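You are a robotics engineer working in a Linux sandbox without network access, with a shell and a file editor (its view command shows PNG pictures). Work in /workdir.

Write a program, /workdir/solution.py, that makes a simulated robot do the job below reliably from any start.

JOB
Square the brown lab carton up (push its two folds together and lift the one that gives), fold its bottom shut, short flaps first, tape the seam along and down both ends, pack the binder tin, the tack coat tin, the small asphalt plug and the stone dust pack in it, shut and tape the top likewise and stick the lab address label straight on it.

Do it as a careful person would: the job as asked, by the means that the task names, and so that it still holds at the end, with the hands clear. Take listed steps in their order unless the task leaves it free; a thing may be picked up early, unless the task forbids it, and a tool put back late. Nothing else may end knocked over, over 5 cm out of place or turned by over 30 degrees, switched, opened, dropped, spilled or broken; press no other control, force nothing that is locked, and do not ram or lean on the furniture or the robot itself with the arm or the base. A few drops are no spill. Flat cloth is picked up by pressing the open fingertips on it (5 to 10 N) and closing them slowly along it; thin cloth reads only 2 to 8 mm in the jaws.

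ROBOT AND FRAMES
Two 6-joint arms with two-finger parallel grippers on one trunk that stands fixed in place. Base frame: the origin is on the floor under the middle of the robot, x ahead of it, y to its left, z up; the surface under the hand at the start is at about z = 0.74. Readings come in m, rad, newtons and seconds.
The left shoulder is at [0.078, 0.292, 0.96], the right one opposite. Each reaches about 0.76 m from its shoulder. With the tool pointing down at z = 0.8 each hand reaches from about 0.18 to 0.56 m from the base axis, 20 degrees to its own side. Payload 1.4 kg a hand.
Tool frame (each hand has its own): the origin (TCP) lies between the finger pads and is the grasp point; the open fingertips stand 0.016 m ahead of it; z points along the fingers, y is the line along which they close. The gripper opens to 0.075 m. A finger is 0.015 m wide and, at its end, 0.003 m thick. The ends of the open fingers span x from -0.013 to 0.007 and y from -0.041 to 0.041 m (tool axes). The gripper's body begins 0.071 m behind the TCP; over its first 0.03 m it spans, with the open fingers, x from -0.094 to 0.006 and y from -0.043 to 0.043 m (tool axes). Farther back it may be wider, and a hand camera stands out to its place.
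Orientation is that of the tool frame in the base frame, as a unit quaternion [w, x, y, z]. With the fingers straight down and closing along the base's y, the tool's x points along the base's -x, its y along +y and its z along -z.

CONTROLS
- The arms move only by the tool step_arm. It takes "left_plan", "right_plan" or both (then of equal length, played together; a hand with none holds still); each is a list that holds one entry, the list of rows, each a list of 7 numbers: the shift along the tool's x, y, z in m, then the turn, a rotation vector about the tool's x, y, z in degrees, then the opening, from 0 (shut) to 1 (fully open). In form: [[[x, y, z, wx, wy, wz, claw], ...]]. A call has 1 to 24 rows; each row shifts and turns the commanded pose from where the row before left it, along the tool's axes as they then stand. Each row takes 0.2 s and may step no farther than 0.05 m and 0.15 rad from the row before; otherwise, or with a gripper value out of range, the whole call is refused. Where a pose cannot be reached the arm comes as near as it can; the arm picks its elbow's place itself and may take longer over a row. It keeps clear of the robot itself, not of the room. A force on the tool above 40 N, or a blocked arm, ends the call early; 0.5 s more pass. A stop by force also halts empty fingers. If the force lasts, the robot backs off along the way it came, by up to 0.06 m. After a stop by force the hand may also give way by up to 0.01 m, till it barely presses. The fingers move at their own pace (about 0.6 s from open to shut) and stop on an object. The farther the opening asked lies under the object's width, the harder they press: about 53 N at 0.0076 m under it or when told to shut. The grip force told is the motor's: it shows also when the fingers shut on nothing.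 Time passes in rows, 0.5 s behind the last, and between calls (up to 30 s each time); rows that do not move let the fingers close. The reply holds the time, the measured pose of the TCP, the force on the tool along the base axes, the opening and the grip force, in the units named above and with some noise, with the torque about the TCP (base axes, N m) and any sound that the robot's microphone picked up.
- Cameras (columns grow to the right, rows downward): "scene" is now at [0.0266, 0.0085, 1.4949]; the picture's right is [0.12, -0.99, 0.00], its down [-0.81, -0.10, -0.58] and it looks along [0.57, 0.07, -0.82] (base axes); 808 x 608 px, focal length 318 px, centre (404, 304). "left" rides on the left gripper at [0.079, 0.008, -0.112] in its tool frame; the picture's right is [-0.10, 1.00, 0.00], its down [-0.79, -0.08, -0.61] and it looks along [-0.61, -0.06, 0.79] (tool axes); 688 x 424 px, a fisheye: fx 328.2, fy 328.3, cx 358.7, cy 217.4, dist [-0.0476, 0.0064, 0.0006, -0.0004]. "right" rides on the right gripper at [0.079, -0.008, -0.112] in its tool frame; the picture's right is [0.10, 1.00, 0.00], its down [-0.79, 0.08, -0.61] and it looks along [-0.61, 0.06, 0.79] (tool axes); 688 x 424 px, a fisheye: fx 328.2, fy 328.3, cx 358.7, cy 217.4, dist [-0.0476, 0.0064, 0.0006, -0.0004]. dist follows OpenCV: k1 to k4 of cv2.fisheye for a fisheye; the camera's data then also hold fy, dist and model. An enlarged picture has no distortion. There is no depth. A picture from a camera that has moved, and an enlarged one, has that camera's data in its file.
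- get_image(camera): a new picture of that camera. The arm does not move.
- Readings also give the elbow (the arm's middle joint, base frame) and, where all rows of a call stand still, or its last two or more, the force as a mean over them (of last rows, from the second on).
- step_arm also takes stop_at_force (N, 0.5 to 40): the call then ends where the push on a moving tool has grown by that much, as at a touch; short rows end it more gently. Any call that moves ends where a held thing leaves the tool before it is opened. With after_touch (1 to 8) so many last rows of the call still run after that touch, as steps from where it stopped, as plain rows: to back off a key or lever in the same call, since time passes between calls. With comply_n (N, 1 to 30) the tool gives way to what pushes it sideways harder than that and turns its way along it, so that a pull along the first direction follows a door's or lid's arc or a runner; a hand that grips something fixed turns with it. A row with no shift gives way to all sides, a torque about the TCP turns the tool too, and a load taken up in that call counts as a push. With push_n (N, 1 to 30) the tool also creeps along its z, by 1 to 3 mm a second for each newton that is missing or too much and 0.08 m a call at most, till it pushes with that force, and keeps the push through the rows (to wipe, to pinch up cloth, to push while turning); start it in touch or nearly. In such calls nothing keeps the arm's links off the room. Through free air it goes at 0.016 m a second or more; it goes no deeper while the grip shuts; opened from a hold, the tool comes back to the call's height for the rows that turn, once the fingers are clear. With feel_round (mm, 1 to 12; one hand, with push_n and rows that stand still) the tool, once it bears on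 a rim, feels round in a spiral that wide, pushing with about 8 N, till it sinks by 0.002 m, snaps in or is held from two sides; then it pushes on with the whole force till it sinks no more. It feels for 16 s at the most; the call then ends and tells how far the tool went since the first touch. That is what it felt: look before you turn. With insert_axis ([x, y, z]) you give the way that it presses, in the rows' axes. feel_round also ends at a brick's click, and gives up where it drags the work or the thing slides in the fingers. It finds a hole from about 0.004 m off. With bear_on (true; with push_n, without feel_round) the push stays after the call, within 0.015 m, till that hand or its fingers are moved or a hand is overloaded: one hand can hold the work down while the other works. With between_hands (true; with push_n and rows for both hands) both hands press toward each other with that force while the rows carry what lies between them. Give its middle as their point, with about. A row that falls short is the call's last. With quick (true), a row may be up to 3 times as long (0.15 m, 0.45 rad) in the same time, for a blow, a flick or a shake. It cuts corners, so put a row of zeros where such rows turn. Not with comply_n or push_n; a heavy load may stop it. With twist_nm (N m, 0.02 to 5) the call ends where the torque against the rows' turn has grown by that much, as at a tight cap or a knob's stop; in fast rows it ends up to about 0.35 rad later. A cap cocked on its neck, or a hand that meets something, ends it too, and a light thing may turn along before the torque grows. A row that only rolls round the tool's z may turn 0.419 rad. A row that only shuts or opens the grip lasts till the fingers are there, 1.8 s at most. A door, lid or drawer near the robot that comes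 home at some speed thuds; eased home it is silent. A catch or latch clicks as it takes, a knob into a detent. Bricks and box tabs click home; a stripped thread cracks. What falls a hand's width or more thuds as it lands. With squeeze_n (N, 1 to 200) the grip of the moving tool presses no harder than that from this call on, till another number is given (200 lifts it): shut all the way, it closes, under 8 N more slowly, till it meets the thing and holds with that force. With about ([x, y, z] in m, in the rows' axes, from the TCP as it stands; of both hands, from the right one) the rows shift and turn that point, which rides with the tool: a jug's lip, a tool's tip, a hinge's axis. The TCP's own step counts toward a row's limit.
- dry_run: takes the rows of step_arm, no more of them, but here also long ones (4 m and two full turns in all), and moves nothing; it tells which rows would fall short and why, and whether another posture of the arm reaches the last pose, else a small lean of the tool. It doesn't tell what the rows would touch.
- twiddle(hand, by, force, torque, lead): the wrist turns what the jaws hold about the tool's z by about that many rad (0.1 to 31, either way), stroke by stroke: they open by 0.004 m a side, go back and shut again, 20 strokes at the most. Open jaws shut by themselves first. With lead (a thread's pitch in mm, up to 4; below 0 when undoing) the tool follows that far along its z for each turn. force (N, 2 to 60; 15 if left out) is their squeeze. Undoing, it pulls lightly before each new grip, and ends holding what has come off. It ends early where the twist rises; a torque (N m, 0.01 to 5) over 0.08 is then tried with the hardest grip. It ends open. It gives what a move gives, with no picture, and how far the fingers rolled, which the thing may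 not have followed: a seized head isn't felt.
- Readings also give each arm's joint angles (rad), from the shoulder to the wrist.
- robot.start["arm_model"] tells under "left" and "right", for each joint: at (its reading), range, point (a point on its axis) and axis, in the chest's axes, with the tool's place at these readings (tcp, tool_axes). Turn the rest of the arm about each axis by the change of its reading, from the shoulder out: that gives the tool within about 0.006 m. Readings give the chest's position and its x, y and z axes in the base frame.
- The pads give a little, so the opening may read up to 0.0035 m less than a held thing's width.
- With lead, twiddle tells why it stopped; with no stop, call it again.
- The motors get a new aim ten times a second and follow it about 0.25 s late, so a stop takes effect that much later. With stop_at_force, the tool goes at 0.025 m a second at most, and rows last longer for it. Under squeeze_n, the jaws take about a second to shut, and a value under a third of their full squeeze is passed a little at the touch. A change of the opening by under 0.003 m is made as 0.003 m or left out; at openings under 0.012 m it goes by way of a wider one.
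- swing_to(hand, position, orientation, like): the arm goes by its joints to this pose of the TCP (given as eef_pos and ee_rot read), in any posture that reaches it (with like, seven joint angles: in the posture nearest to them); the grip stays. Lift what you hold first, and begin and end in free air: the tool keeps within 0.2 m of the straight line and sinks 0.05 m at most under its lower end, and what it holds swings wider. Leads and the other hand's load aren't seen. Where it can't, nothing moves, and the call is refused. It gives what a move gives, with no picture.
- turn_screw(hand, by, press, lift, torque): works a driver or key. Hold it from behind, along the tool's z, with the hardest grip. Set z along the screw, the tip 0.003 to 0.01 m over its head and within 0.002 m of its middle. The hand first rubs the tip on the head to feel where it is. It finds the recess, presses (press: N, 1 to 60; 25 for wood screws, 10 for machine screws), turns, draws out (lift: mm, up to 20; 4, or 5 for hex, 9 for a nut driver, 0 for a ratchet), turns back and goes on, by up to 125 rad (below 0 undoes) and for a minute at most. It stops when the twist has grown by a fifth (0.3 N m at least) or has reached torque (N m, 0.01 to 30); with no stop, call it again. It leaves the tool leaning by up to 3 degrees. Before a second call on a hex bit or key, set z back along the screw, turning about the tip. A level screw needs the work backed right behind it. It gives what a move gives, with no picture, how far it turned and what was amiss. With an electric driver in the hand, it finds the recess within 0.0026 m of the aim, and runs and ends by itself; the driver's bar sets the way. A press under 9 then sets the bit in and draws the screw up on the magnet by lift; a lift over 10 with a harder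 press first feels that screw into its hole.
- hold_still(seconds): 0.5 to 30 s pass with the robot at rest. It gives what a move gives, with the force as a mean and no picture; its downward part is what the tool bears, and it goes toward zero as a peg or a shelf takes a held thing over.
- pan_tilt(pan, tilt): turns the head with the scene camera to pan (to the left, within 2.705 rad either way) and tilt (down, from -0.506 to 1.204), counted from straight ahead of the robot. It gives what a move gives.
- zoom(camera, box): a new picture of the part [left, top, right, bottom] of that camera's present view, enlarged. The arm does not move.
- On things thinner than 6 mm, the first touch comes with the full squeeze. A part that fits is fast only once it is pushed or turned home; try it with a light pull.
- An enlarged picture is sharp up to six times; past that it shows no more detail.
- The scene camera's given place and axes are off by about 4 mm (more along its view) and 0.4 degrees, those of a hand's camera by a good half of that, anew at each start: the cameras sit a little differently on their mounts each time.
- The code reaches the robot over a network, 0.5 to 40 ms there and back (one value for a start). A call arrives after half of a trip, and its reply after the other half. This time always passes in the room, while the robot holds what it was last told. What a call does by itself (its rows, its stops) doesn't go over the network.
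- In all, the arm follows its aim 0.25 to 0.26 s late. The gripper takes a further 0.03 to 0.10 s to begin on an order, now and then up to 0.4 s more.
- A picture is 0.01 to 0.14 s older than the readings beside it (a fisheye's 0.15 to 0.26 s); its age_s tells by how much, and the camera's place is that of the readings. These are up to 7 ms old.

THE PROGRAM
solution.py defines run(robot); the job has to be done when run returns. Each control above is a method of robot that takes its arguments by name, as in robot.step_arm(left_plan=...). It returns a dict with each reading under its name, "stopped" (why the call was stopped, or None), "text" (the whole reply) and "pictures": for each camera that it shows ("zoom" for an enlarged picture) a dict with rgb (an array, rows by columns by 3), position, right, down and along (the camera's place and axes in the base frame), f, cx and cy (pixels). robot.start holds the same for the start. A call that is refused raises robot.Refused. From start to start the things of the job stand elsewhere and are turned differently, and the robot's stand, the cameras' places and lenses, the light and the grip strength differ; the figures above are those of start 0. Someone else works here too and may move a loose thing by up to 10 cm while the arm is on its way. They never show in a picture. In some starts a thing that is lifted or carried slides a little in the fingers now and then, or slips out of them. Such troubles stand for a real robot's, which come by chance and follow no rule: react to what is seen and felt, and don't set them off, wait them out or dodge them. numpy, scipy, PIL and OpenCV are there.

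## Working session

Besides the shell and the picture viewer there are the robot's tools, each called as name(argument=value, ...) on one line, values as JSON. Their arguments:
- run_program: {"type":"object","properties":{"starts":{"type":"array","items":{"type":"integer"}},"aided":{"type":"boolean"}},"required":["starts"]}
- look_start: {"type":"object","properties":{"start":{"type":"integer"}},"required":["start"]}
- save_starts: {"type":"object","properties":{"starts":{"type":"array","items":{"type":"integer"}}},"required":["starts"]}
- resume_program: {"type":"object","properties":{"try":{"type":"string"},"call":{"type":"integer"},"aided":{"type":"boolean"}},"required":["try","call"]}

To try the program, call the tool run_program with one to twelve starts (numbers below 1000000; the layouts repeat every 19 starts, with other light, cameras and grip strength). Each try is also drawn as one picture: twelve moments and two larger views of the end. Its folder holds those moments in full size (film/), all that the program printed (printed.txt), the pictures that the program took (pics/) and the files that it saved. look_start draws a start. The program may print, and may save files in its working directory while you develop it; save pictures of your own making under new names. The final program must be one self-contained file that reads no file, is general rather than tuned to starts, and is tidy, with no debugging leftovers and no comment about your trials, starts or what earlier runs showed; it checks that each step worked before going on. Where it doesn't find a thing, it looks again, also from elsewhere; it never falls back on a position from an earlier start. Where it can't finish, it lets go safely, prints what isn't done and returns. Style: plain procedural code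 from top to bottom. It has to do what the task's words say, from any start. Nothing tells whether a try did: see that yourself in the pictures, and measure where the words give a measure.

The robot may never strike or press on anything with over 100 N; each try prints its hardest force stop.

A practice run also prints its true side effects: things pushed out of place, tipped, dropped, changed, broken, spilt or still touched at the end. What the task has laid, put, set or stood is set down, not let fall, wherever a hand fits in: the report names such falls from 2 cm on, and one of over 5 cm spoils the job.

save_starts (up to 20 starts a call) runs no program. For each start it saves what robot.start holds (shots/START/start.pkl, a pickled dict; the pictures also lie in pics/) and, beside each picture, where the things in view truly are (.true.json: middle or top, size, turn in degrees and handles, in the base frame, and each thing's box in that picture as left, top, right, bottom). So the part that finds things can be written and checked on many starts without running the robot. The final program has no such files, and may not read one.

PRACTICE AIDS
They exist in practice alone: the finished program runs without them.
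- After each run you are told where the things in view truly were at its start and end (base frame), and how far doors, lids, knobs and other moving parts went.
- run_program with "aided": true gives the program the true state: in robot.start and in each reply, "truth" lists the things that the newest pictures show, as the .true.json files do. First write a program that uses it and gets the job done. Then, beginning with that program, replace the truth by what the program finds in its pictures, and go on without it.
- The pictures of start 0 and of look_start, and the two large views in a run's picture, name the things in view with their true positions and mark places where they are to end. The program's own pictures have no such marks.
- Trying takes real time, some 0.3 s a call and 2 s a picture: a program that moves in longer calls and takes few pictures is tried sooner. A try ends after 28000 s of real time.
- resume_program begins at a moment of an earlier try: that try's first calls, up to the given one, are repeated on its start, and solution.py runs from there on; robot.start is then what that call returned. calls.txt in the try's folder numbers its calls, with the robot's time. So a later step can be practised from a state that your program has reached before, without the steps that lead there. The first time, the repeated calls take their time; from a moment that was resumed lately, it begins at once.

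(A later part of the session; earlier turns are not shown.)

```bash
cd /workdir; cat src/75_closing.py; cat src/90_run.py
```

```text
# ---------------------------------------------------------------- folding the flaps

def set_flaps(**angles):
    carton = S.things["carton"]
    note("carton", changed(carton, upper=tuple(angles.get(name, old) for name, old in zip(("left", "right", "near", "far"), carton.upper))))


def fold_short_flaps():
    """Both at once and far into the carton, so that they spring back to level."""
    centre, u, _ = frame()
    hinges = {hand: centre - side * LONG / 2 * u + (WALL / 2 - BOARD) * Z for hand, side in SIDE.items()}

    def fingers(angle, force=0.0, off=0.0, steep=78):
        poses = {}
        for hand, side in SIDE.items():
            along, out = cos(angle) * Z + sin(angle) * side * u, sin(angle) * Z - cos(angle) * side * u
            R = leaning(side * u, -Z, np.interp(angle, (0, 110, 150), (40, 60, steep))) @ rot(Z, 180)
            touch = hinges[hand] + np.interp(angle, (90, 150), (0.06, 0.048)) * along + (0.003 + off) * out
            poses[hand] = pushing(hand, tip_at(touch, R, TIP_EDGE), -force * out, touch)
        return poses

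    travel(fingers(0, off=0.03), 0.0)
    move(together(*(fingers(angle, np.interp(angle, (30, 120), (0, 6))) for angle in (*range(0, 131, 10), 137))))
    wait(8)
    reached = [(tip(hand) - hinges[hand]) @ np.column_stack([Z, side * u]) for hand, side in SIDE.items()]
    move(together(*(fingers(angle, steep=68) for angle in range(130, 59, -10))))
    move(together({hand: moved(pose, 0.05 * Z) for hand, pose in fingers(60).items()}), 0.015)
    if min(heading(way) % 360 for way in reached) < 135:
        raise Trouble("the short flaps did not go down far enough")
    note("carton", changed(S.things["carton"], fold=90.0))
    set_flaps(left=90, right=90)


def fold_long_flap(name):
    """Both hands bear on the flap's edge and roll it down; it springs back half the way."""
    carton = see_carton()
    centre, u, v = frame()
    inward = v if name == "near" else -v
    hinge = centre + WALL / 2 * Z - (SHORT + BOARD) / 2 * inward
    pitch, bearing = (-2, np.array([-0.02, 0.005, -0.013])) if name == "near" else (28, np.array([0.01, 0.012, -0.028]))

    def fingers(angle, force=0.0, up=0.0):
        poses, slant = {}, min(8, 90 - angle)
        for hand, side in SIDE.items():
            touch = hinge + FLAP * (cos(angle) * Z + sin(angle) * inward) + up * Z - 0.055 * side * u
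            rest = tip_at(touch, rot(v, -50 * side) @ tool(carton.yaw + 90, pitch), bearing * (1, side, 1))
            poses[hand] = pushing(hand, rest, force * (sin(slant) * inward - cos(slant) * Z), touch)
        return poses

    travel(fingers(0, up=0.035), 0.0)
    move(together(fingers(0), fingers(0, 6)), 0.008)
    move(together(*(fingers(angle, 8) for angle in np.linspace(0, 90, 13)[1:])), 0.007)
    wait(6)
    short = min(tip(hand)[2] - tip_of(flat)[2] for hand, flat in fingers(90).items())
    move(together(fingers(90), *(fingers(angle, up=0.012) for angle in (80, 70, 60, 50)), fingers(40, up=0.04)), 0.015)
    if short > 0.025:
        set_flaps(left=60, right=60)
        raise Trouble(f"the {name} long flap did not go down")
    set_flaps(**{name: 50})


def fold_flaps():
    bring_carton(work_places)
    if min(S.things["carton"].upper[:2]) < 90:
        fold_short_flaps()
    for k, name in ((2, "near"), (3, "far")):
        if S.things["carton"].upper[k] < 50:
            park()
            fold_long_flap(name)


# ---------------------------------------------------------------- taping

ROLLER_RADIUS = 0.013
ABOVE = forward("left", np.array([-0.55, -0.15, 1.35, 0.3, -0.2, 1.5]))  # clear of the gun's way


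def roller_in_hand():
    load = S.held["right"]
    return load.grasp[1].T @ (level(load.thing.at, GUN_Z) + rot(Z, load.thing.yaw) @ GUN_ROLLER - load.grasp[0])


def gun_pose(point, yaw, lead, force=np.zeros(3)):
    """The right hand's aim for the roller to be at a point, the handle leading it leftward by an angle."""
    load, u = S.held["right"], toward(yaw)
    R = axes(sin(lead) * u - cos(lead) * Z, toward(yaw + 90)) @ tool(load.thing.yaw - 180).T @ load.grasp[1]
    return pushing("right", (point - R @ roller_in_hand(), R), force, point)


def taped(picture, start, end, across):
    """Whether a strip of the carton has tape on it, which is far less blue than the card on either side."""
    points = np.linspace(start, end, 16)[:, None] + np.array([-0.048, -0.011, 0.011, 0.048])[:, None] * across
    logs = np.log(sample(picture, cv2.GaussianBlur(picture.rgb.astype(np.float32), (0, 0), 1.5), points) + 4)
    warm, seen = logs[..., 0] - logs[..., 2], sample(picture, 1 - hidden(picture), points) > 0
    tape, card = warm[:, 1:3][seen[:, 1:3]], warm[:, ::3][seen[:, ::3]]
    return min(len(tape), len(card)) > 7 and np.mean(tape > np.median(card) + 0.22) > 0.85


def check_tape():
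    """The head looks at the seam, and each hand at its end of the carton."""
    park()
    carton = S.things["carton"]
    see_carton(changed(carton, upper=SHUT), changed(carton, upper=(90, 90, 50, 50)))
    centre, u, v = frame()
    middle = centre + (WALL / 2 + BOARD) * Z
    if not taped(close_up(middle, 0.16), middle - 0.115 * u, middle + 0.115 * u, v):
        raise Trouble("the seam is not taped all along")
    note("carton", changed(S.things["carton"], upper=SHUT))
    for hand, side in SIDE.items():
        edge = centre + WALL / 2 * Z - side * (LONG / 2 + BOARD) * u
        stops = viewpoints(hand, edge - 0.025 * Z, unit(0.7 * Z - side * u - 0.3 * v), 0.2, 0.3)
        for stop in islice((stop for stop in stops if side * (stop[0] + stop[1] @ LENS - edge) @ u < -0.1), 2):
            travel({hand: stop}, OPEN)
            wait(0.5)
            if taped(photo(hand), edge - 0.008 * Z, edge - 0.04 * Z, v):
                break
        else:
            raise Trouble(f"the tape does not run down the {hand} end")


def hold_long_flaps():
    """A left finger on each long flap keeps the seam shut. Gives the hand's pose without the push."""
    centre, u, _ = frame()
    rest = choose([tip_at(centre + (WALL / 2 + BOARD) * Z - back * u, leaning(u, -Z, lean) @ rot(Z, 180))
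                   for back, lean in ((0.06, 55), (0.07, 50), (0.075, 44))],
                  lambda rest: [freedom("left", moved(rest, 0.075 * Z))], "hold the long flaps", 0.03)
    travel({"left": moved(rest, 0.075 * Z)}, OPEN)
    for height, force in ((0.035, 0), (0.03, 10), (0.015, 14), (0, 15)):
        move({"left": [pushing("left", moved(rest, height * Z), -force * Z)]}, 0.008)
    if pose("left")[0][2] > rest[0][2] + 0.012:
        raise Trouble("the long flaps do not shut")
    return rest


def tape_seam():
    """Up the right wall, along the seam and down the left wall; then the tape is drawn over the blade."""
    if S.things["carton"].upper == SHUT:  # a pass that was broken off may have done it
        with suppress(Trouble):
            return check_tape()
    locate("gun")
    bring_carton(taping_places, 0.014)
    take_gun(taping_grasp(S.things["gun"]))
    regauge_gun(on_table=True)
    lift("right")
    rest = hold_long_flaps()
    resting = S.things["carton"]
    carton = see_carton(changed(resting, upper=SHUT))
    note("carton", changed(carton, upper=resting.upper))
    centre, u, v = frame()
    top, wall = WALL / 2 + BOARD + ROLLER_RADIUS, LONG / 2 + BOARD + ROLLER_RADIUS

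    def gun(along, height, lead, force=np.zeros(3), drift=0.0):
        return gun_pose(centre + along * u + height * Z + drift * v, carton.yaw, lead, force)

    def press(along, height, lead, drift=0.0):
        return gun(along + 0.002, top + height, lead, 6 * u - 0.5 * Z, drift)

    def reached():
        p, R = pose("right")
        return (p + R @ roller_in_hand() - centre) @ u

    def roll(step, *stops):
        move({"right": list(stops)}, step, 0.05)
        check_load("right")

    def brace(style, up=0.0, force=0.0):
        point = centre + (WALL / 2 + BOARD + up) * Z + style[0] * u + style[1] * v
        return pushing("left", tip_at(point, tool(heading(point - base("left")), 27, 103, style[2])), -force * (Z + u / 4))

    def measures(option):
        drop, lead, *style = option
        for right in (gun(-0.152, top - 0.043, lead), gun(-0.165, top - 0.08, lead - drop)):
            yield room("right", right, obstacles(["carton"])) + 0.008
        for left, right in product((brace(style, 0, 8.8), brace(style, 0.03)),
                                   (gun(-0.157, top - 0.021, lead), press(0.004 - wall, -0.076, lead - drop))):
            yield min(between_arms({"left": left, "right": right}, loads=False), 0.4 * freedom("left", left))
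        yield between_arms({"left": brace(style), "right": gun(-0.15, top - 0.021, lead)}) + 0.01

    drop, lead, *style = choose(product((0, 7, 14), (85, 92, 98), (-0.02, -0.045, 0), (-0.012, -0.035, 0.035), (-20, -10)),
                                measures, "tape the left wall", 0.025)
    halfway = choose((0.02, 0.03, 0.04, 0.05), lambda along: [between_arms(
        {"left": S.aim["left"], "right": gun(along, top, -5, -9 * Z - u)}, loads=False)], "tape the seam", -0.004, -0.012)
    travel({"right": gun(wall + 0.035, -0.014, -5)})
    regauge_gun()
    S.heard = ""
    roll(0.006, gun(wall + 0.02, -0.014, -5), gun(wall, -0.014, -5, -4 * u))
    roll(0.004, gun(wall, 0.031, -5, 0.5 * Z - 4 * u), gun(wall - 0.004, top, -5, 0.5 * Z - 1.5 * u))
    if "rip" not in S.heard:
        raise Trouble("the tape did not stick to the carton")
    roll(0.005, gun(0.114, top + 0.005, -5, drift=0.008))  # a push makes the roller drift toward the robot
    regauge_gun()
    roll(0.005, gun(0.113, top - 0.004, -5, drift=0.01), gun(0.11, top, -5, -8 * Z, 0.01))
    roll(0.006, gun(halfway, top, -5, -9 * Z - u, 0.006))
    note("carton", carton)
    move({"left": [moved(rest, 0.01 * Z), moved(rest, 0.06 * Z - 0.05 * u)]}, 0.012)
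    travel({"left": ABOVE}, 0.0)
    regauge_gun()
    roll(0.008, gun(-0.04, top, 35, -8 * Z - u))
    roll(0.008, gun(-0.105, top, 85, -6 * Z))
    roll(0.004, gun(-0.15, top - 0.003, lead, -3.5 * Z))
    roll(0.004, gun(-0.157, top - 0.021, lead))
    travel({"left": brace(style, 0.03)})
    move({"left": [brace(style), brace(style, 0, 8.8)]}, 0.008)
    regauge_gun()
    roll(0.004, gun(-0.152, top - 0.043, lead, drift=0.006))
    roll(0.004, gun(0.004 - wall, top - 0.043, lead, drift=0.006), press(0.004 - wall, -0.043, lead, 0.006))
    felt = np.clip(reached(), -wall, 0.02 - wall)
    roll(0.004, press(felt, -0.043, lead, 0.006), press(felt, -0.076, lead - drop, 0.002))
    roll(0.006, gun(-0.165, top - 0.08, lead - drop))
    move({"left": [brace(style, 0.03)]})
    park("left")
    roll(0.012, gun(-0.175, 0.01, 35), gun(-0.17, 0.11, 22))
    roll(0.018, gun(0.1, 0.11, 0))
    regauge_gun()
    put_down("right", S.held["right"].thing)
    check_tape()
# ---------------------------------------------------------------- the job

def begin(robot):
    vars(S).clear()
    S.robot, S.reply, S.heard, S.failures = robot, robot.start, "", 0
    S.things, S.gun_home, S.pinches = {}, None, []
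    S.error = {"scene": np.zeros(6), "left": np.zeros(15), "right": np.zeros(15)}
    S.grey = {camera: np.full(3, 140.0) for camera in S.error}
    S.held, S.claw, S.sent, S.aim = dict.fromkeys(SIDE), dict.fromkeys(SIDE, OPEN), {}, {}
    take_stock()
    ask("pan_tilt", pan=0.0, tilt=1.05)


def attempt(step, *arguments):
    """Try a step until it works, eight times at most."""
    for S.failures in range(8):
        try:
            step(*arguments)
            return True
        except (Trouble, S.robot.Refused) as trouble:
            print(f"{step.__name__}: {trouble}")
        for _ in range(3):
            try:
                withdraw()
                break
            except (Trouble, S.robot.Refused) as trouble:
                print(f"withdraw: {trouble}")
    return False


STEPS = [("look at the table", look_round),
         ("calibrate the arms", calibrate),
         ("find the things", find_things),
         ("move the tape gun aside", stage_gun),
         ("slide the flat carton into place", drag_flat_carton),
         *((f"keep the {name} within reach", keep_in_reach, name) for name in ITEMS),
         ("square the carton up", square_carton),
         ("stand it bottom up", turn_carton, "on flaps"),
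         ("fold its bottom shut", fold_flaps),
         ("tape its bottom", tape_seam),
         ("turn it over", turn_carton, "upright"),
         *((f"pack the {name}", pack, name) for name in SLOTS),
         ("fold its top shut", fold_flaps),
         ("tape its top", tape_seam),
         ("stick the label on it", stick_label),
         ("put the tape gun back", return_gun)]


def run(robot):
    begin(robot)
    undone = [what for what, *_ in STEPS]
    for what, step, *arguments in STEPS:
        if attempt(step, *arguments):
            undone.remove(what)
        elif step is not stick_label:
            break
    attempt(let_go)
    if undone:
        print("Not done:", "; ".join(undone))
```

```bash
cd /workdir; cat src/10_base.py; ls runs | tail -15; ls runs/103* | head -30
```

```text
"""Square up the lab carton, tape its bottom, pack it, tape its top and label it.

Lengths are in metres, forces in newtons, joint angles in radians and all other angles in degrees.
A pose is a pair of a position and a rotation matrix. The carton's axes are u (along its seam, to
the robot's right) and v (across the seam, away from the robot).
"""
from contextlib import suppress
from itertools import islice, product, repeat
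from types import SimpleNamespace

import cv2
import numpy as np
from scipy.optimize import least_squares
from scipy.spatial.distance import cdist
from scipy.spatial.transform import Rotation

X, Y, Z = np.eye(3)
TABLE = 0.74
SIDE = {"left": 1.0, "right": -1.0}
OTHER = {"left": "right", "right": "left"}
OPEN = 0.075

S = SimpleNamespace()  # what is known of the robot and the table


class Trouble(Exception):
    """A step did not work."""


# ---------------------------------------------------------------- geometry

def unit(v):
    return np.asarray(v, float) / np.linalg.norm(v)


def cos(angle):
    return np.cos(np.radians(angle))


def sin(angle):
    return np.sin(np.radians(angle))


def cross(a, b):
    return np.array([a[1] * b[2] - a[2] * b[1], a[2] * b[0] - a[0] * b[2], a[0] * b[1] - a[1] * b[0]])


def rot(axis, angle):
    x, y, z = unit(axis)
    k = np.array([[0, -z, y], [z, 0, -x], [-y, x, 0]])
    return np.eye(3) + sin(angle) * k + (1 - cos(angle)) * k @ k


def rotvec(R):
    return Rotation.from_matrix(R).as_rotvec()


def turned(vector):
    return Rotation.from_rotvec(vector).as_matrix()


def heading(v):
    return np.degrees(np.arctan2(v[1], v[0]))


def toward(angle):
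    return np.array([cos(angle), sin(angle), 0.0])


def level(p, z):
    return np.array([p[0], p[1], z])


def apart(a, b):
    """Distance in the table's plane."""
    return float(np.hypot(a[0] - b[0], a[1] - b[1]))


def between(a, b, share):
    return a[0] + (b[0] - a[0]) * share, a[1] @ turned(rotvec(a[1].T @ b[1]) * share)


def tool(azimuth=0.0, pitch=0.0, roll=0.0, yaw=0.0):
    """Fingers down with the camera toward the robot, then pitched forward, swung left and rolled."""
    return rot(Z, azimuth) @ rot(Y, -pitch) @ np.diag([-1.0, 1, -1]) @ rot(X, -yaw) @ rot(Z, roll)


def axes(x, z):
    return np.column_stack([x, cross(z, x), z])


def leaning(inward, along, angle):
    """Fingers that point into a wall and lean along it by an angle, the camera toward the wall."""
    return axes(sin(angle) * inward - cos(angle) * along, cos(angle) * inward + sin(angle) * along)


# ---------------------------------------------------------------- the arms' kinematics

LOW = np.array([-2.583, -1.535, 0.035, -1.535, -1.535, -2.059])
HIGH = np.array([2.583, 2.059, 3.054, 1.535, 1.535, 2.059])
UPPER, FORE, FORE_BEND, WRIST, HAND, CRANK = 0.2639, 0.2522, 0.2402, 0.074, 0.1662, 0.044
STIFFNESS = np.array([80, 80, 80, 10, 10, 10.0])  # of the motors, N m per rad
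GIVE = np.array([0, 0.0015, 0.0015, 0.012, 0.012, 0.012])  # between motor and link, rad per N m


def base(hand):
    return np.array([0.06, 0.3 * SIDE[hand], 0.96])


def nearer_hand(place):
    return "left" if place[1] > 0 else "right"


def chain(hand, q):
    """The tool's pose, and a point and an axis for each joint."""
    out = np.array([np.cos(q[0]), np.sin(q[0]), 0.0])
    side = np.array([-out[1], out[0], 0.0])
    pitch = q[1] + q[2] + q[3]
    upper, fore, last, below = (out * np.sin(a) + Z * np.cos(a)
                                for a in (q[1], q[1] + q[2] - FORE_BEND, pitch, pitch + np.pi / 2))
    shoulder = base(hand) + 0.02 * out
    elbow = shoulder + UPPER * upper
    wrist = elbow + FORE * fore
    knuckle = wrist + WRIST * last
    z = last * np.cos(q[4]) + side * np.sin(q[4])
    x = below * np.cos(q[5]) + cross(z, below) * np.sin(q[5])
    return ((knuckle + HAND * z + CRANK * x, axes(x, z)),
            np.array([base(hand), shoulder, elbow, wrist, knuckle, knuckle]),
            np.array([Z, side, side, side, -below, z]))


def forward(hand, q):
    return chain(hand, q)[0]


def inverse(hand, pose):
    """Joint angles for a pose; beyond its reach the arm is left stretched."""
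    p, R = pose
    x, z = R[:, 0], R[:, 2]
    knuckle = p - HAND * z - CRANK * x - base(hand)
    azimuth = np.arctan2(knuckle[1], knuckle[0])
    out = np.array([np.cos(azimuth), np.sin(azimuth), 0.0])
    yaw = np.arcsin(np.clip(z[1] * out[0] - z[0] * out[1], -1, 1))
    pitch = (np.arctan2(z @ out, z[2]) + np.pi / 4) % (2 * np.pi) - np.pi / 4
    below = out * np.cos(pitch) - Z * np.sin(pitch)
    roll = np.arctan2(x @ cross(z, below), x @ below)
    a, b = knuckle @ out - 0.02 - WRIST * np.sin(pitch), knuckle[2] - WRIST * np.cos(pitch)
    bend = np.arccos(np.clip((a * a + b * b - UPPER ** 2 - FORE ** 2) / (2 * UPPER * FORE), -1, 1))
    shoulder = np.arctan2(a, b) - np.arctan2(FORE * np.sin(bend), UPPER + FORE * np.cos(bend))
    return np.array([azimuth, shoulder, bend + FORE_BEND, pitch - shoulder - bend - FORE_BEND, yaw, roll])


def levers(hand, q, point):
    """How a point on the hand moves with each joint, a row per joint."""
    _, origins, pivots = chain(hand, q)
    return np.cross(pivots, point - origins)


def sag(hand, q):
    """How far each link hangs off its motor under the arm's own weight."""
    (p, R), origins, pivots = chain(hand, q)
    centres = np.array([origins[1:3].mean(0), origins[2:4].mean(0), origins[4], p + R @ [-0.03, 0, -0.1]])
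    carried = np.array([[1, 1, .35, .65]] * 2 + [[0, 1, .35, .65], [0, 0, .35, .65]] + [[0, 0, 0, .65]] * 2)
    moments = carried @ centres - carried.sum(1)[:, None] * origins
    return -9.81 * GIVE * (pivots[:, 0] * moments[:, 1] - pivots[:, 1] * moments[:, 0])


def true_pose(hand, q, error):
    """Where the tool is when the motors read q, given the six joints' and the base's errors."""
    p, R = forward(hand, q + error[:6] + sag(hand, q))
    return p + error[6:9], R


def motor_angles(hand, pose):
    """What the motors must read for the tool to be truly at a pose."""
    q = inverse(hand, (pose[0] - S.error[hand][6:9], pose[1]))
    return q - S.error[hand][:6] - sag(hand, q)


def freedom(hand, pose):
    """How far the nearest joint is from its limit; below zero the pose is out of reach."""
    q = inverse(hand, (pose[0] - S.error[hand][6:9], pose[1]))
    stretch = 0.5 * (q[2] - FORE_BEND - 0.15)
    q = q - S.error[hand][:6]
    return min((q - LOW).min(), (HIGH - q).min(), stretch)


def eased(hand, pose):
    """Where the wrist can't bend far enough for a pose, the fingers' pitch gives way and their place stays."""
    p, R = pose
    for _ in range(6):
        q = inverse(hand, (p - S.error[hand][6:9], R)) - S.error[hand][:6]
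        if q[3] < HIGH[3] - 0.035:
            break
        R = turned(0.65 * (q[3] - HIGH[3] + 0.04) * np.array([np.sin(q[0]), -np.cos(q[0]), 0])) @ R
    return p, R


def pushing(hand, pose, force, point=None):
    """The aim that makes the soft arm, resting at a pose, push with a force at a point (the fingertips).
    An aim too far off would count as a blocked arm, which limits the force."""
    point = tip_of(pose) if point is None else point
    q = inverse(hand, eased(hand, pose))
    bend = levers(hand, q, point) @ force * (1 / STIFFNESS + GIVE)
    return forward(hand, q + bend * 0.1 / max(0.1, np.linalg.norm(bend @ levers(hand, q, pose[0]))))


def tip_of(pose):
    return pose[0] + 0.016 * pose[1][:, 2]


def tip_at(point, R, offset=(0, 0, 0)):
    """The pose that puts the fingertips, or a spot beside them in tool axes, at a point."""
    return point - R @ (np.asarray(offset) + 0.016 * Z), R


def moved(pose, shift):
    return pose[0] + shift, pose[1]


100_start217
101_start217
102_start217
103_start218
103_start219
103_start222
103_start223
103_start224
103_start225
103_start226
103_start227
103_start230
103_start231
103_start232
103_start236
runs/103_start218:
calib.pkl
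calls.txt
ckpt0.pkl
ckpt1.pkl
ckpt10.pkl
ckpt11.pkl
ckpt12.pkl
ckpt13.pkl
ckpt14.pkl
ckpt15.pkl
ckpt16.pkl
ckpt17.pkl
ckpt18.pkl
ckpt19.pkl
ckpt2.pkl
ckpt20.pkl
ckpt21.pkl
ckpt22.pkl
ckpt3.pkl
ckpt4.pkl
ckpt5.pkl
ckpt6.pkl
ckpt7.pkl
ckpt8.pkl
ckpt9.pkl
film
film.png
log.txt
pics
```

```bash
cd /workdir; cat runs/103_start224/printed.txt | cut -c1-220 | head -60; grep -n -i "blocked" runs/103_start224/*.txt | cut -c1-300 | head -20; grep -n -i "blocked" runs/103_start219/*.txt | cut -c1-300 | head
```

```text
runs/103_start224/log.txt:91:291 501   !! stopped stopped in row 20 (right hand): the arm was blocked; the commanded pose is now the measured one
runs/103_start224/log.txt:93:294 503 tape_seam: the move was stopped: stopped in row 20 (right hand): the arm was blocked; the commanded pose is now the measured one
runs/103_start224/log.txt:173:640 1106   !! stopped stopped in row 17 (right hand): the arm was blocked; the commanded pose is now the measured one
runs/103_start224/log.txt:175:643 1107 tape_seam: the move was stopped: stopped in row 17 (right hand): the arm was blocked; the commanded pose is now the measured one
runs/103_start224/log.txt:186:679 1174   !! stopped stopped in row 17 (right hand): the arm was blocked; the commanded pose is now the measured one
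runs/103_start224/log.txt:188:682 1176 tape_seam: the move was stopped: stopped in row 17 (right hand): the arm was blocked; the commanded pose is now the measured one
runs/103_start224/log.txt:217:762 1326   !! stopped stopped in row 20 (right hand): the arm was blocked; the commanded pose is now the measured one
runs/103_start224/log.txt:219:765 1328 tape_seam: the move was stopped: stopped in row 20 (right hand): the arm was blocked; the commanded pose is now the measured one
runs/103_start219/log.txt:184:695 1166   !! stopped stopped in row 16 (left hand): the arm was blocked (hand on something outside); the commanded pose is now the measured one
runs/103_start219/log.txt:186:698 1167 tape_seam: the move was stopped: stopped in row 16 (left hand): the arm was blocked (hand on something outside); the commanded pose is now the measured one
```

```bash
cd /workdir; cat dev/rec.py; cat dev/log.py; ls runs/103_start224 | tail -8; cat src/60_handling.py
```

```text
"""rec.py RUN from to hand: commanded against read pose, call by call"""
import sys; exec(open('/workdir/dev/lib.py').read())
def records(run):
    f=open(glob.glob('/workdir/runs/%s*'%run)[0]+'/rec.pkl','rb')
    while True:
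        try: yield pickle.load(f)
        except EOFError: return
if __name__=='__main__':
  for r in records(sys.argv[1]):
    if int(sys.argv[2])<=r['n']<=int(sys.argv[3]):
        for h in sys.argv[4:] or r['rows']:
            if h not in r['rows'] and r['control']=='step_arm': continue
            i=lambda v,k=1000:' '.join('%d'%round(a*k) for a in v)
            print(r['n'],h[0],'/'.join(a for a,_ in r['where'][-3:]),r['rows'].get(h,r['control']),'tip',i(tip_of(r['pose'][h])),'| p-aim',i(r['pose'][h][0]-r['aim'][h][0]),'| q',i(inverse(h,r['sent'][h]),100),'| dq',i(inverse(h,r['read'][h])-inverse(h,r['sent'][h]),100),'| F',i(r['force'][h],1),'w%.0f'%(r['width'][h]*1000),' '.join(r['text'])[:100])
import sys,re
f=sys.argv[1]; a=int(sys.argv[2]) if len(sys.argv)>2 else 0; b=int(sys.argv[3]) if len(sys.argv)>3 else 10**9; skip=sys.argv[4] if len(sys.argv)>4 else 'zzzz'
for l in open('/workdir/runs/%s/log.txt'%f):
    m=re.match(r'(\d+) ',l)
    if m and not a<=int(m.group(1))<=b or re.search(skip,l): continue
    l=re.sub(r'\[ +','[',re.sub(r' +',' ',l.rstrip())); l=re.sub(r'(?<![\d])0\.(\d)',r'.\1',l); l=re.sub(r'\.(?=[ \]])','',l); l=l.replace(' ]',']').replace(' w .000','').replace(' tip ',' ')
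    print(l[:250])
spot794.pkl
spot848.pkl
tail_0306_scene_True.png
tail_0309_left_True.png
tail_0312_right_True.png
tail_0777_scene_True.png
tail_0781_left_True.png
tail_0784_right_True.png
# ---------------------------------------------------------------- taking and putting down

HOVER = 0.07


def carried(grasp, thing, target):
    """The hand's pose when the thing that it grasps has got to a target."""
    turn = rot(Z, target.yaw - thing.yaw)
    return level(target.at, 0) + turn @ (grasp[0] - level(thing.at, 0)), turn @ grasp[1]


def above(pose, height):
    return moved(pose, height * (Z - pose[1][:, 2]) / 2)


def access(hand, pose, world, opening):
    """The room at a pose and above it. A nearly stretched arm counts as cramped, since it moves and feels poorly."""
    stops = pose, eased(hand, above(pose, HOVER))
    bends = (inverse(hand, (p - S.error[hand][6:9], R))[2] - FORE_BEND for p, R in stops)
    yield from (np.interp(bend, (0, 0.3, 0.34, 0.6, 1.6), (-0.02, 0, 0.005, 0.008, 0.04)) for bend in bends)
    yield from (room(hand, stop, world, opening) for stop in stops)


def choose(options, measure, what, enough=0.012, least=0.0):
    option, free = roomiest(options, measure, enough)
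    if free < least:
        raise Trouble(f"there is no room to {what}")
    return option


def spot(hand, name):
    """Check with the hand's camera that a thing is still in its place; gives that place more exactly."""
    known = S.things[name]
    wait(0.5)
    picture = photo(hand)
    if seen := refine(name, picture, known):
        if name in ITEMS:  # a slanting view tells their distance poorly
            sight = unit(level(seen.at, LOOKS[name].z) - picture.position)
            away = unit(sight[:2])
            seen.at -= ramp(-sight[2], 0.7, 0.45) * np.clip((seen.at - known.at[:2]) @ away, -0.035, 0.035) * away
        turn = (seen.yaw - known.yaw + 90) % 180 - 90
        if apart(note(name, changed(seen, yaw=known.yaw + turn)).at, known.at) < 0.025 and abs(turn) < 20:
            return S.things[name]
    raise Trouble(f"the {name} is no longer where it was")


def fasten(hand, name, grasp, weight, centre):
    """From now on the thing goes with the hand."""
    (p, R), thing = grasp, S.things.pop(name)
    S.held[hand] = SimpleNamespace(name=name, thing=thing, grasp=grasp, width=width(hand), weight=weight,
                                   centre=R.T @ (centre - p), skin=(skin(shape(name, thing)) - p) @ R)


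def check_load(hand):
    load = S.held[hand]
    if load and abs(width(hand) - load.width) > 0.006:
        S.held[hand], S.things[load.name] = None, changed(load.thing, at=pose(hand)[0][:2])
        raise Trouble(f"the {load.name} slipped out of the fingers")


def take(hand, name, grasp, opening, size, weight, squeeze):
    travel({hand: above(grasp, HOVER)}, opening)
    known, seen = S.things[name], spot(hand, name)
    grasp = carried(grasp, known, seen)
    move({hand: [above(grasp, 0.04)]}, 0.012)
    settle({hand: above(grasp, 0.04)}, 0.002)
    shift(hand, grasp[0] - above(grasp, 0.04)[0], 0.006)
    settle({hand: grasp})
    grip(hand, 0.0, squeeze_n=squeeze)
    wait(0.8)
    if abs(width(hand) - size) > 0.006:
        grip(hand, opening)
        raise Trouble(f"the {name} was not gripped")
    fasten(hand, name, grasp, weight, level(seen.at, grasp[0][2]) + 0.01 * toward(seen.yaw) * (name == "gun"))
    S.held[hand].opening = opening


def lift(hand):
    move({hand: [above(S.held[hand].grasp, 0.04)]}, 0.006)
    check_load(hand)


def lower(hand, goal, opening):
    """Set the load down and let go of it."""
    check_load(hand)
    move({hand: [moved(goal, 0.012 * Z)]})
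    if S.held[hand].name in ITEMS:  # the gun may hang nose down and touch the table early
        settle({hand: moved(goal, 0.012 * Z)}, 0.002)
    shift(hand, -0.015 * Z, 0.004)
    check_load(hand)
    S.held[hand].weight = 0.0
    play({hand: [S.aim[hand]] * 2})
    grip(hand, opening)
    S.held[hand] = None


def put_down(hand, target):
    load = S.held[hand]
    goal = carried(load.grasp, load.thing, target)
    travel({hand: above(goal, 0.04)})
    lower(hand, goal, load.opening)
    S.things[load.name] = target
    move({hand: [above(S.aim[hand], HOVER)]}, 0.015)


def withdraw():
    """Back out of whatever the hands were doing, and put back what they hold."""
    for hand in sorted(SIDE, key=lambda hand: bool(S.held[hand])):
        here, world = pose(hand), obstacles()
        free = room(hand, here, world)
        if free < 0.02 and apart(here[0], PARK[hand][0]) > 0.05:
            ways = (0.08 * Z, -0.08 * here[1][:, 2], 0.05 * (Z + SIDE[hand] * Y), 0.06 * SIDE[hand] * Y)
            out, _ = roomiest([eased(hand, moved(here, way)) for way in ways],
                              lambda end: (room(hand, between(here, end, s / 6), world) - free for s in range(2, 7)), -0.003)
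            move({hand: [here, out]})
        if S.held[OTHER[hand]]:
            park(hand)
    for hand, load in S.held.items():
        if load and load.name != "label":
            check_load(hand)
            put_down(hand, load.thing)
    park()


def let_go():
    """At the very end: what a hand still holds is set down where it is, and the arms go clear."""
    for hand, load in S.held.items():
        if load and load.name != "label":
            with suppress(Trouble):
                move({hand: [(level(S.aim[hand][0], load.grasp[0][2] - 0.005), S.aim[hand][1])]}, 0.005, stop_at_force=15)
            S.held[hand] = None
            grip(hand, OPEN)
            shift(hand, HOVER * Z)
    park()


# ---------------------------------------------------------------- the tape gun's places

GUN_OPENING = 0.05
TAPING_GRIP = np.array([-0.055, -0.018, 0.003])


def moving_grasps(gun):
    """By the handle, with the camera toward its end."""
    return [(level(gun.at, GUN_Z) + rot(Z, gun.yaw) @ [along, -0.018, 0.003], tool(gun.yaw, pitch))
            for pitch, along in product((0, 12, -12), (-0.075, -0.06))]


def taping_grasp(gun):
    """By the handle, with the camera toward the roller."""
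    return level(gun.at, GUN_Z) + rot(Z, gun.yaw) @ TAPING_GRIP, tool(gun.yaw - 180)


def regauge_gun(on_table=False):
    """The gun may slide and swivel in the fingers; the dark ring on its roll tells the hand's camera how it lies
    in them. While it is still flat on the table, its depth in the fingers is fitted in place of the swivel."""
    load, picture, (p, R) = S.held["right"], photo("right"), pose("right")
    if on_table:
        load.grasp = load.grasp[0], load.grasp[1] @ turned(rotvec(load.grasp[1].T @ R) * Y)
    spokes, radii = np.array([toward(angle) for angle in range(110, 251, 4)]), np.arange(0.02, 0.052, 0.0001)
    red = cv2.GaussianBlur(picture.rgb[..., 0].astype(np.float32), (0, 0), 0.8)

    def grasp(n):
        turn = load.grasp[1] @ rot(Y, 0 if on_table else n[2] / 0.0016)
        return load.grasp[0] + turn @ [n[0], n[1], n[2] * on_table], turn

    def ring(n):
        turn, flat = R @ grasp(n)[1].T, rot(Z, load.thing.yaw)
        return p + turn @ (level(load.thing.at, GUN_Z) + flat @ (GUN_HUB + 0.026 * Z) - grasp(n)[0]), turn @ flat

    def misses(n):
        centre, face = ring(n)
        return np.linalg.norm(meet(picture, sights, centre, face[:, 2]) - centre, axis=1) - GUN_RING

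    numbers = np.zeros(3)
    for _ in range(2):
        centre, face = ring(numbers)
        points = centre + (radii[:, None] * spokes[:, None]) @ face.T
        values = sample(picture, red, points)
        dips = np.minimum(values[:, :-50], values[:, 50:]) / (values[:, 25:-25] + 10)
        sights = (points[np.arange(len(spokes)), 25 + dips.argmax(1)] - picture.position)[dips.max(1) > 1.3]
        fit = len(sights) > 15 and least_squares(misses, numbers, loss="soft_l1", f_scale=0.0002, x_scale=0.001)
        if not fit or np.median(np.abs(fit.fun)) > 0.0005:
            raise Trouble("the gun does not lie right in the fingers")
        numbers = fit.x
    load.grasp = grasp(numbers)


def take_gun(grasp):
    take("right", "gun", grasp, GUN_OPENING, 0.022, 4.9, 200)


def move_gun(targets, for_taping):
    """Carry the gun to the first of some places that has room."""
    gun, here = S.things["gun"], obstacles()

    def measures(option):
        target, grasp = option
        yield from access("right", grasp, here, GUN_OPENING)
        yield spacing("gun", target) - 0.02 * for_taping
        there = obstacles(gun=target)
        yield from access("right", carried(grasp, gun, target), there, GUN_OPENING)
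        if for_taping:
            yield from access("right", taping_grasp(target), there, GUN_OPENING)

    grasps = sorted(moving_grasps(gun), key=lambda grasp: -min(0.012, *access("right", grasp, here, GUN_OPENING)))
    enough = min(0.012, *access("right", grasps[0], here, GUN_OPENING)) - 0.002
    target, grasp = choose(product(targets, grasps[:3]), measures, "put the gun down", enough)
    take_gun(grasp)
    lift("right")
    if S.gun_home is None:
        S.gun_home = S.held["right"].thing
    put_down("right", target)
    if apart(locate("gun").at, target.at) > 0.025:
        raise Trouble("the gun is not where it was put")


def stage_gun():
    """Out of the carton's way, and turned so that it can be taken for taping."""
    locate("gun")
    front, _, right, _ = S.table
    stages = [SimpleNamespace(at=(base("right") + reach * toward(azimuth))[:2], yaw=azimuth + turn)
              for reach, azimuth, turn in product((0.3, 0.34, 0.38, 0.42), range(-75, 0, 8), (95, 80, 110))]
    hubs = [(stage, stage.at + (rot(Z, stage.yaw) @ GUN_HUB)[:2]) for stage in stages]
    move_gun([stage for stage, (x, y) in sorted(hubs, key=lambda pair: max(pair[1][1], -0.58))
              if x > front + 0.075 and y > right + 0.075], True)


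def return_gun():
    """The carton makes way first."""
    home = stacked(shape("gun", S.gun_home))
    bring_carton(lambda carton: [place for y in (-0.04, 0.02) for place in places(carton, work_places(carton)[0].at[0], y)
                                 if gaps(home, skin(shape("carton", place))).min() > 0.05], 0.03)
    locate("gun")
    move_gun([changed(S.gun_home, at=S.gun_home.at + (dx, dy)) for dx, dy in product((0, 0.02, -0.02), (0, -0.02, 0.02))], False)
```

```bash
cd /workdir; python3 dev/rec.py 103_start224 288 294 right | cut -c1-260; python3 dev/rec.py 103_start224 638 643 right | cut -c1-260;  python3 dev/rec.py 103_start224 760 765 right | cut -c1-260; python3 dev/rec.py 103_start219 692 697 left | cut -c1-260; sed -n 85,100p runs/103_start224/log.txt | cut -c1-200
```

```text
288 r tape_seam/roll/move 24 tip 420 117 1086 | p-aim 0 42 -95 | q 118 28 142 -32 -116 -46 | dq 4 24 11 -27 -5 -17 | F 0 1 -5 w22 right joints allow a turn about the tool's z of: [2.618, -1.396]
289 r tape_seam/roll/move 9 tip 420 77 1180 | p-aim -1 2 -1 | q 118 28 142 -32 -116 -46 | dq 0 3 3 3 0 2 | F -2 0 -6 w22 right joints allow a turn about the tool's z of: [2.443, -1.571] heard: snap
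291 r tape_seam/roll/move 20 tip 419 -270 1154 | p-aim -2 1 -28 | q 19 -71 221 -22 -18 -8 | dq 1 3 4 20 -2 1 | F 0 0 -2 w22 right joints allow a turn about the tool's z of: [2.094, -1.92] stops so far: 1 stopped in row 20 (r
292 r move/take_stock/anchor swing_to tip 419 -270 1154 | p-aim -2 1 -28 | q 19 -71 221 -22 -18 -8 | dq 1 3 4 20 -1 1 | F 0 0 -3 w22 stops so far: 1
293 r move/take_stock/anchor swing_to tip 420 -270 1158 | p-aim 1 0 4 | q 20 -70 222 -13 -19 -8 | dq 0 2 3 10 -1 1 | F -1 1 -7 w22 stops so far: 1
639 r _run_code/tape_seam/travel 24 tip 425 -502 954 | p-aim 11 -127 -10 | q -39 -28 298 -143 39 1 | dq -28 13 -56 113 -13 50 | F 2 -2 -6 w22 right joints allow a turn about the tool's z of: [1.396, -2.618] stops so far: 1
640 r _run_code/tape_seam/travel 17 tip 411 -368 946 | p-aim -6 1 -25 | q -39 -28 298 -143 39 1 | dq 0 3 3 20 0 1 | F 0 1 -2 w22 right joints allow a turn about the tool's z of: [0.873, -1.047] stops so far: 2 stopped in row 17 (
641 r travel/take_stock/anchor swing_to tip 411 -368 946 | p-aim -6 1 -25 | q -39 -28 298 -143 39 1 | dq 0 3 3 20 0 1 | F 0 1 -2 w22 stops so far: 2
642 r travel/take_stock/anchor swing_to tip 412 -369 950 | p-aim 1 -1 3 | q -39 -27 299 -134 39 1 | dq 0 2 2 10 0 1 | F -1 1 2 w22 stops so far: 2
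760 r tape_seam/roll/move 3 tip 424 73 1095 | p-aim 1 3 -2 | q 117 31 172 -67 -117 -47 | dq 0 4 2 2 -1 2 | F -2 -6 -8 w22 right joints allow a turn about the tool's z of: [2.443, -1.571] stops so far: 3
762 r tape_seam/roll/move 20 tip 415 -276 1069 | p-aim -2 -1 -29 | q 19 -77 257 -52 -19 -8 | dq 0 4 4 19 0 1 | F 0 2 -1 w22 right joints allow a turn about the tool's z of: [2.094, -1.92] stops so far: 4 stopped in row 20 (r
763 r move/take_stock/anchor swing_to tip 415 -276 1069 | p-aim -2 -1 -29 | q 19 -77 257 -52 -19 -8 | dq 0 4 4 19 0 1 | F 0 0 -3 w22 stops so far: 4
764 r move/take_stock/anchor swing_to tip 416 -276 1073 | p-aim 1 0 3 | q 19 -75 258 -44 -19 -8 | dq 0 2 3 10 0 1 | F 0 0 -6 w22 stops so far: 4
694 l _run_code/tape_seam/travel 15 tip 447 -123 878 | p-aim 1 1 1 | q -83 79 118 75 -21 182 | dq 0 0 -1 0 0 0 | F -2 3 2 w0 left joints allow a turn about the tool's z of: [0.175, -1.222]
695 l _run_code/tape_seam/move 16 tip 448 -122 847 | p-aim 39 -55 68 | q -81 89 130 82 -18 179 | dq -1 -7 -6 -17 -2 3 | F 0 -1 -1 w0 left joints allow a turn about the tool's z of: [0.175, -4.014] stops so far: 1 stopped in row 16 (l
696 l move/take_stock/anchor swing_to tip 447 -121 847 | p-aim -1 1 0 | q -82 82 125 65 -20 183 | dq 0 0 0 0 0 0 | F -9 8 -1 w0 stops so far: 1
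697 l move/take_stock/anchor swing_to tip 447 -122 848 | p-aim -1 0 0 | q -82 82 125 65 -20 183 | dq 0 0 0 1 0 0 | F -2 2 1 w0 stops so far: 1
275 465   regauge [-5.5  4.1 -0.1] -1.1 t91 heard: rip, ripheard: rip
277 467   roller 1929 model -153    6  -25 t90.1 | true -168   13 t91 yawerr 0.5 | carton err v 4.2 yaw -1.2 
279 470   roller 1930 model -124   -3  -35 t89.9 | true -141    5 t91 yawerr -2.5 | carton err v 4.2 yaw -1.2 r
281 473   roller 1932 model -118   -1  -60 t89.9 | true -141    4 t91 yawerr 0.9 | carton err v 5.3 yaw 0.1 r
283 476   roller 1933 model -165    1  -63 t90.4 | true -183    7 t91 yawerr 0.9 | carton err v 5.3 yaw 0.1 
290 496   roller 1936 model -172    0   54 t90.2 | true -191    3 t91 yawerr 2.3 | carton err v 10.7 yaw 0.4 !
291 501   !! stopped stopped in row 20 (right hand): the arm was blocked; the commanded pose is now the measured one
293 503   !! at [('roll', 1887), ('move', 581), ('play', 2465)] ('left', array([0.203, 0.524, 1.035]), [-0.4, 0.0, 0.5]) ('right', array([ 0.42 , -0.27 ,  1.158]), [-0.8, 0.6, -7.4])
294 503 tape_seam: the move was stopped: stopped in row 20 (right hand): the arm was blocked; the commanded pose is now the measured one
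305 526   carton on flaps [ 0.406 -0.146] -91.8 fold 90.0 share 0.96 err [4.6 0.9] -1.4 wall 89 bot -,91,-,90 top -,0,-,-
306 526   taped scene True
309 531   taped left True
312 536   taped right True
312 536 == step 13 turn it over cpu 25
317 542   carton on flaps [ 0.406 -0.147] -91.8 fold 90.0 share 0.96 err [ 4.6 -0.5] -1.4 wall 89 bot -,91,-,90 top -,0,-,-
317 542   choose carry the carton [(0.39 -0.12 -90) [0 0]] 16
```

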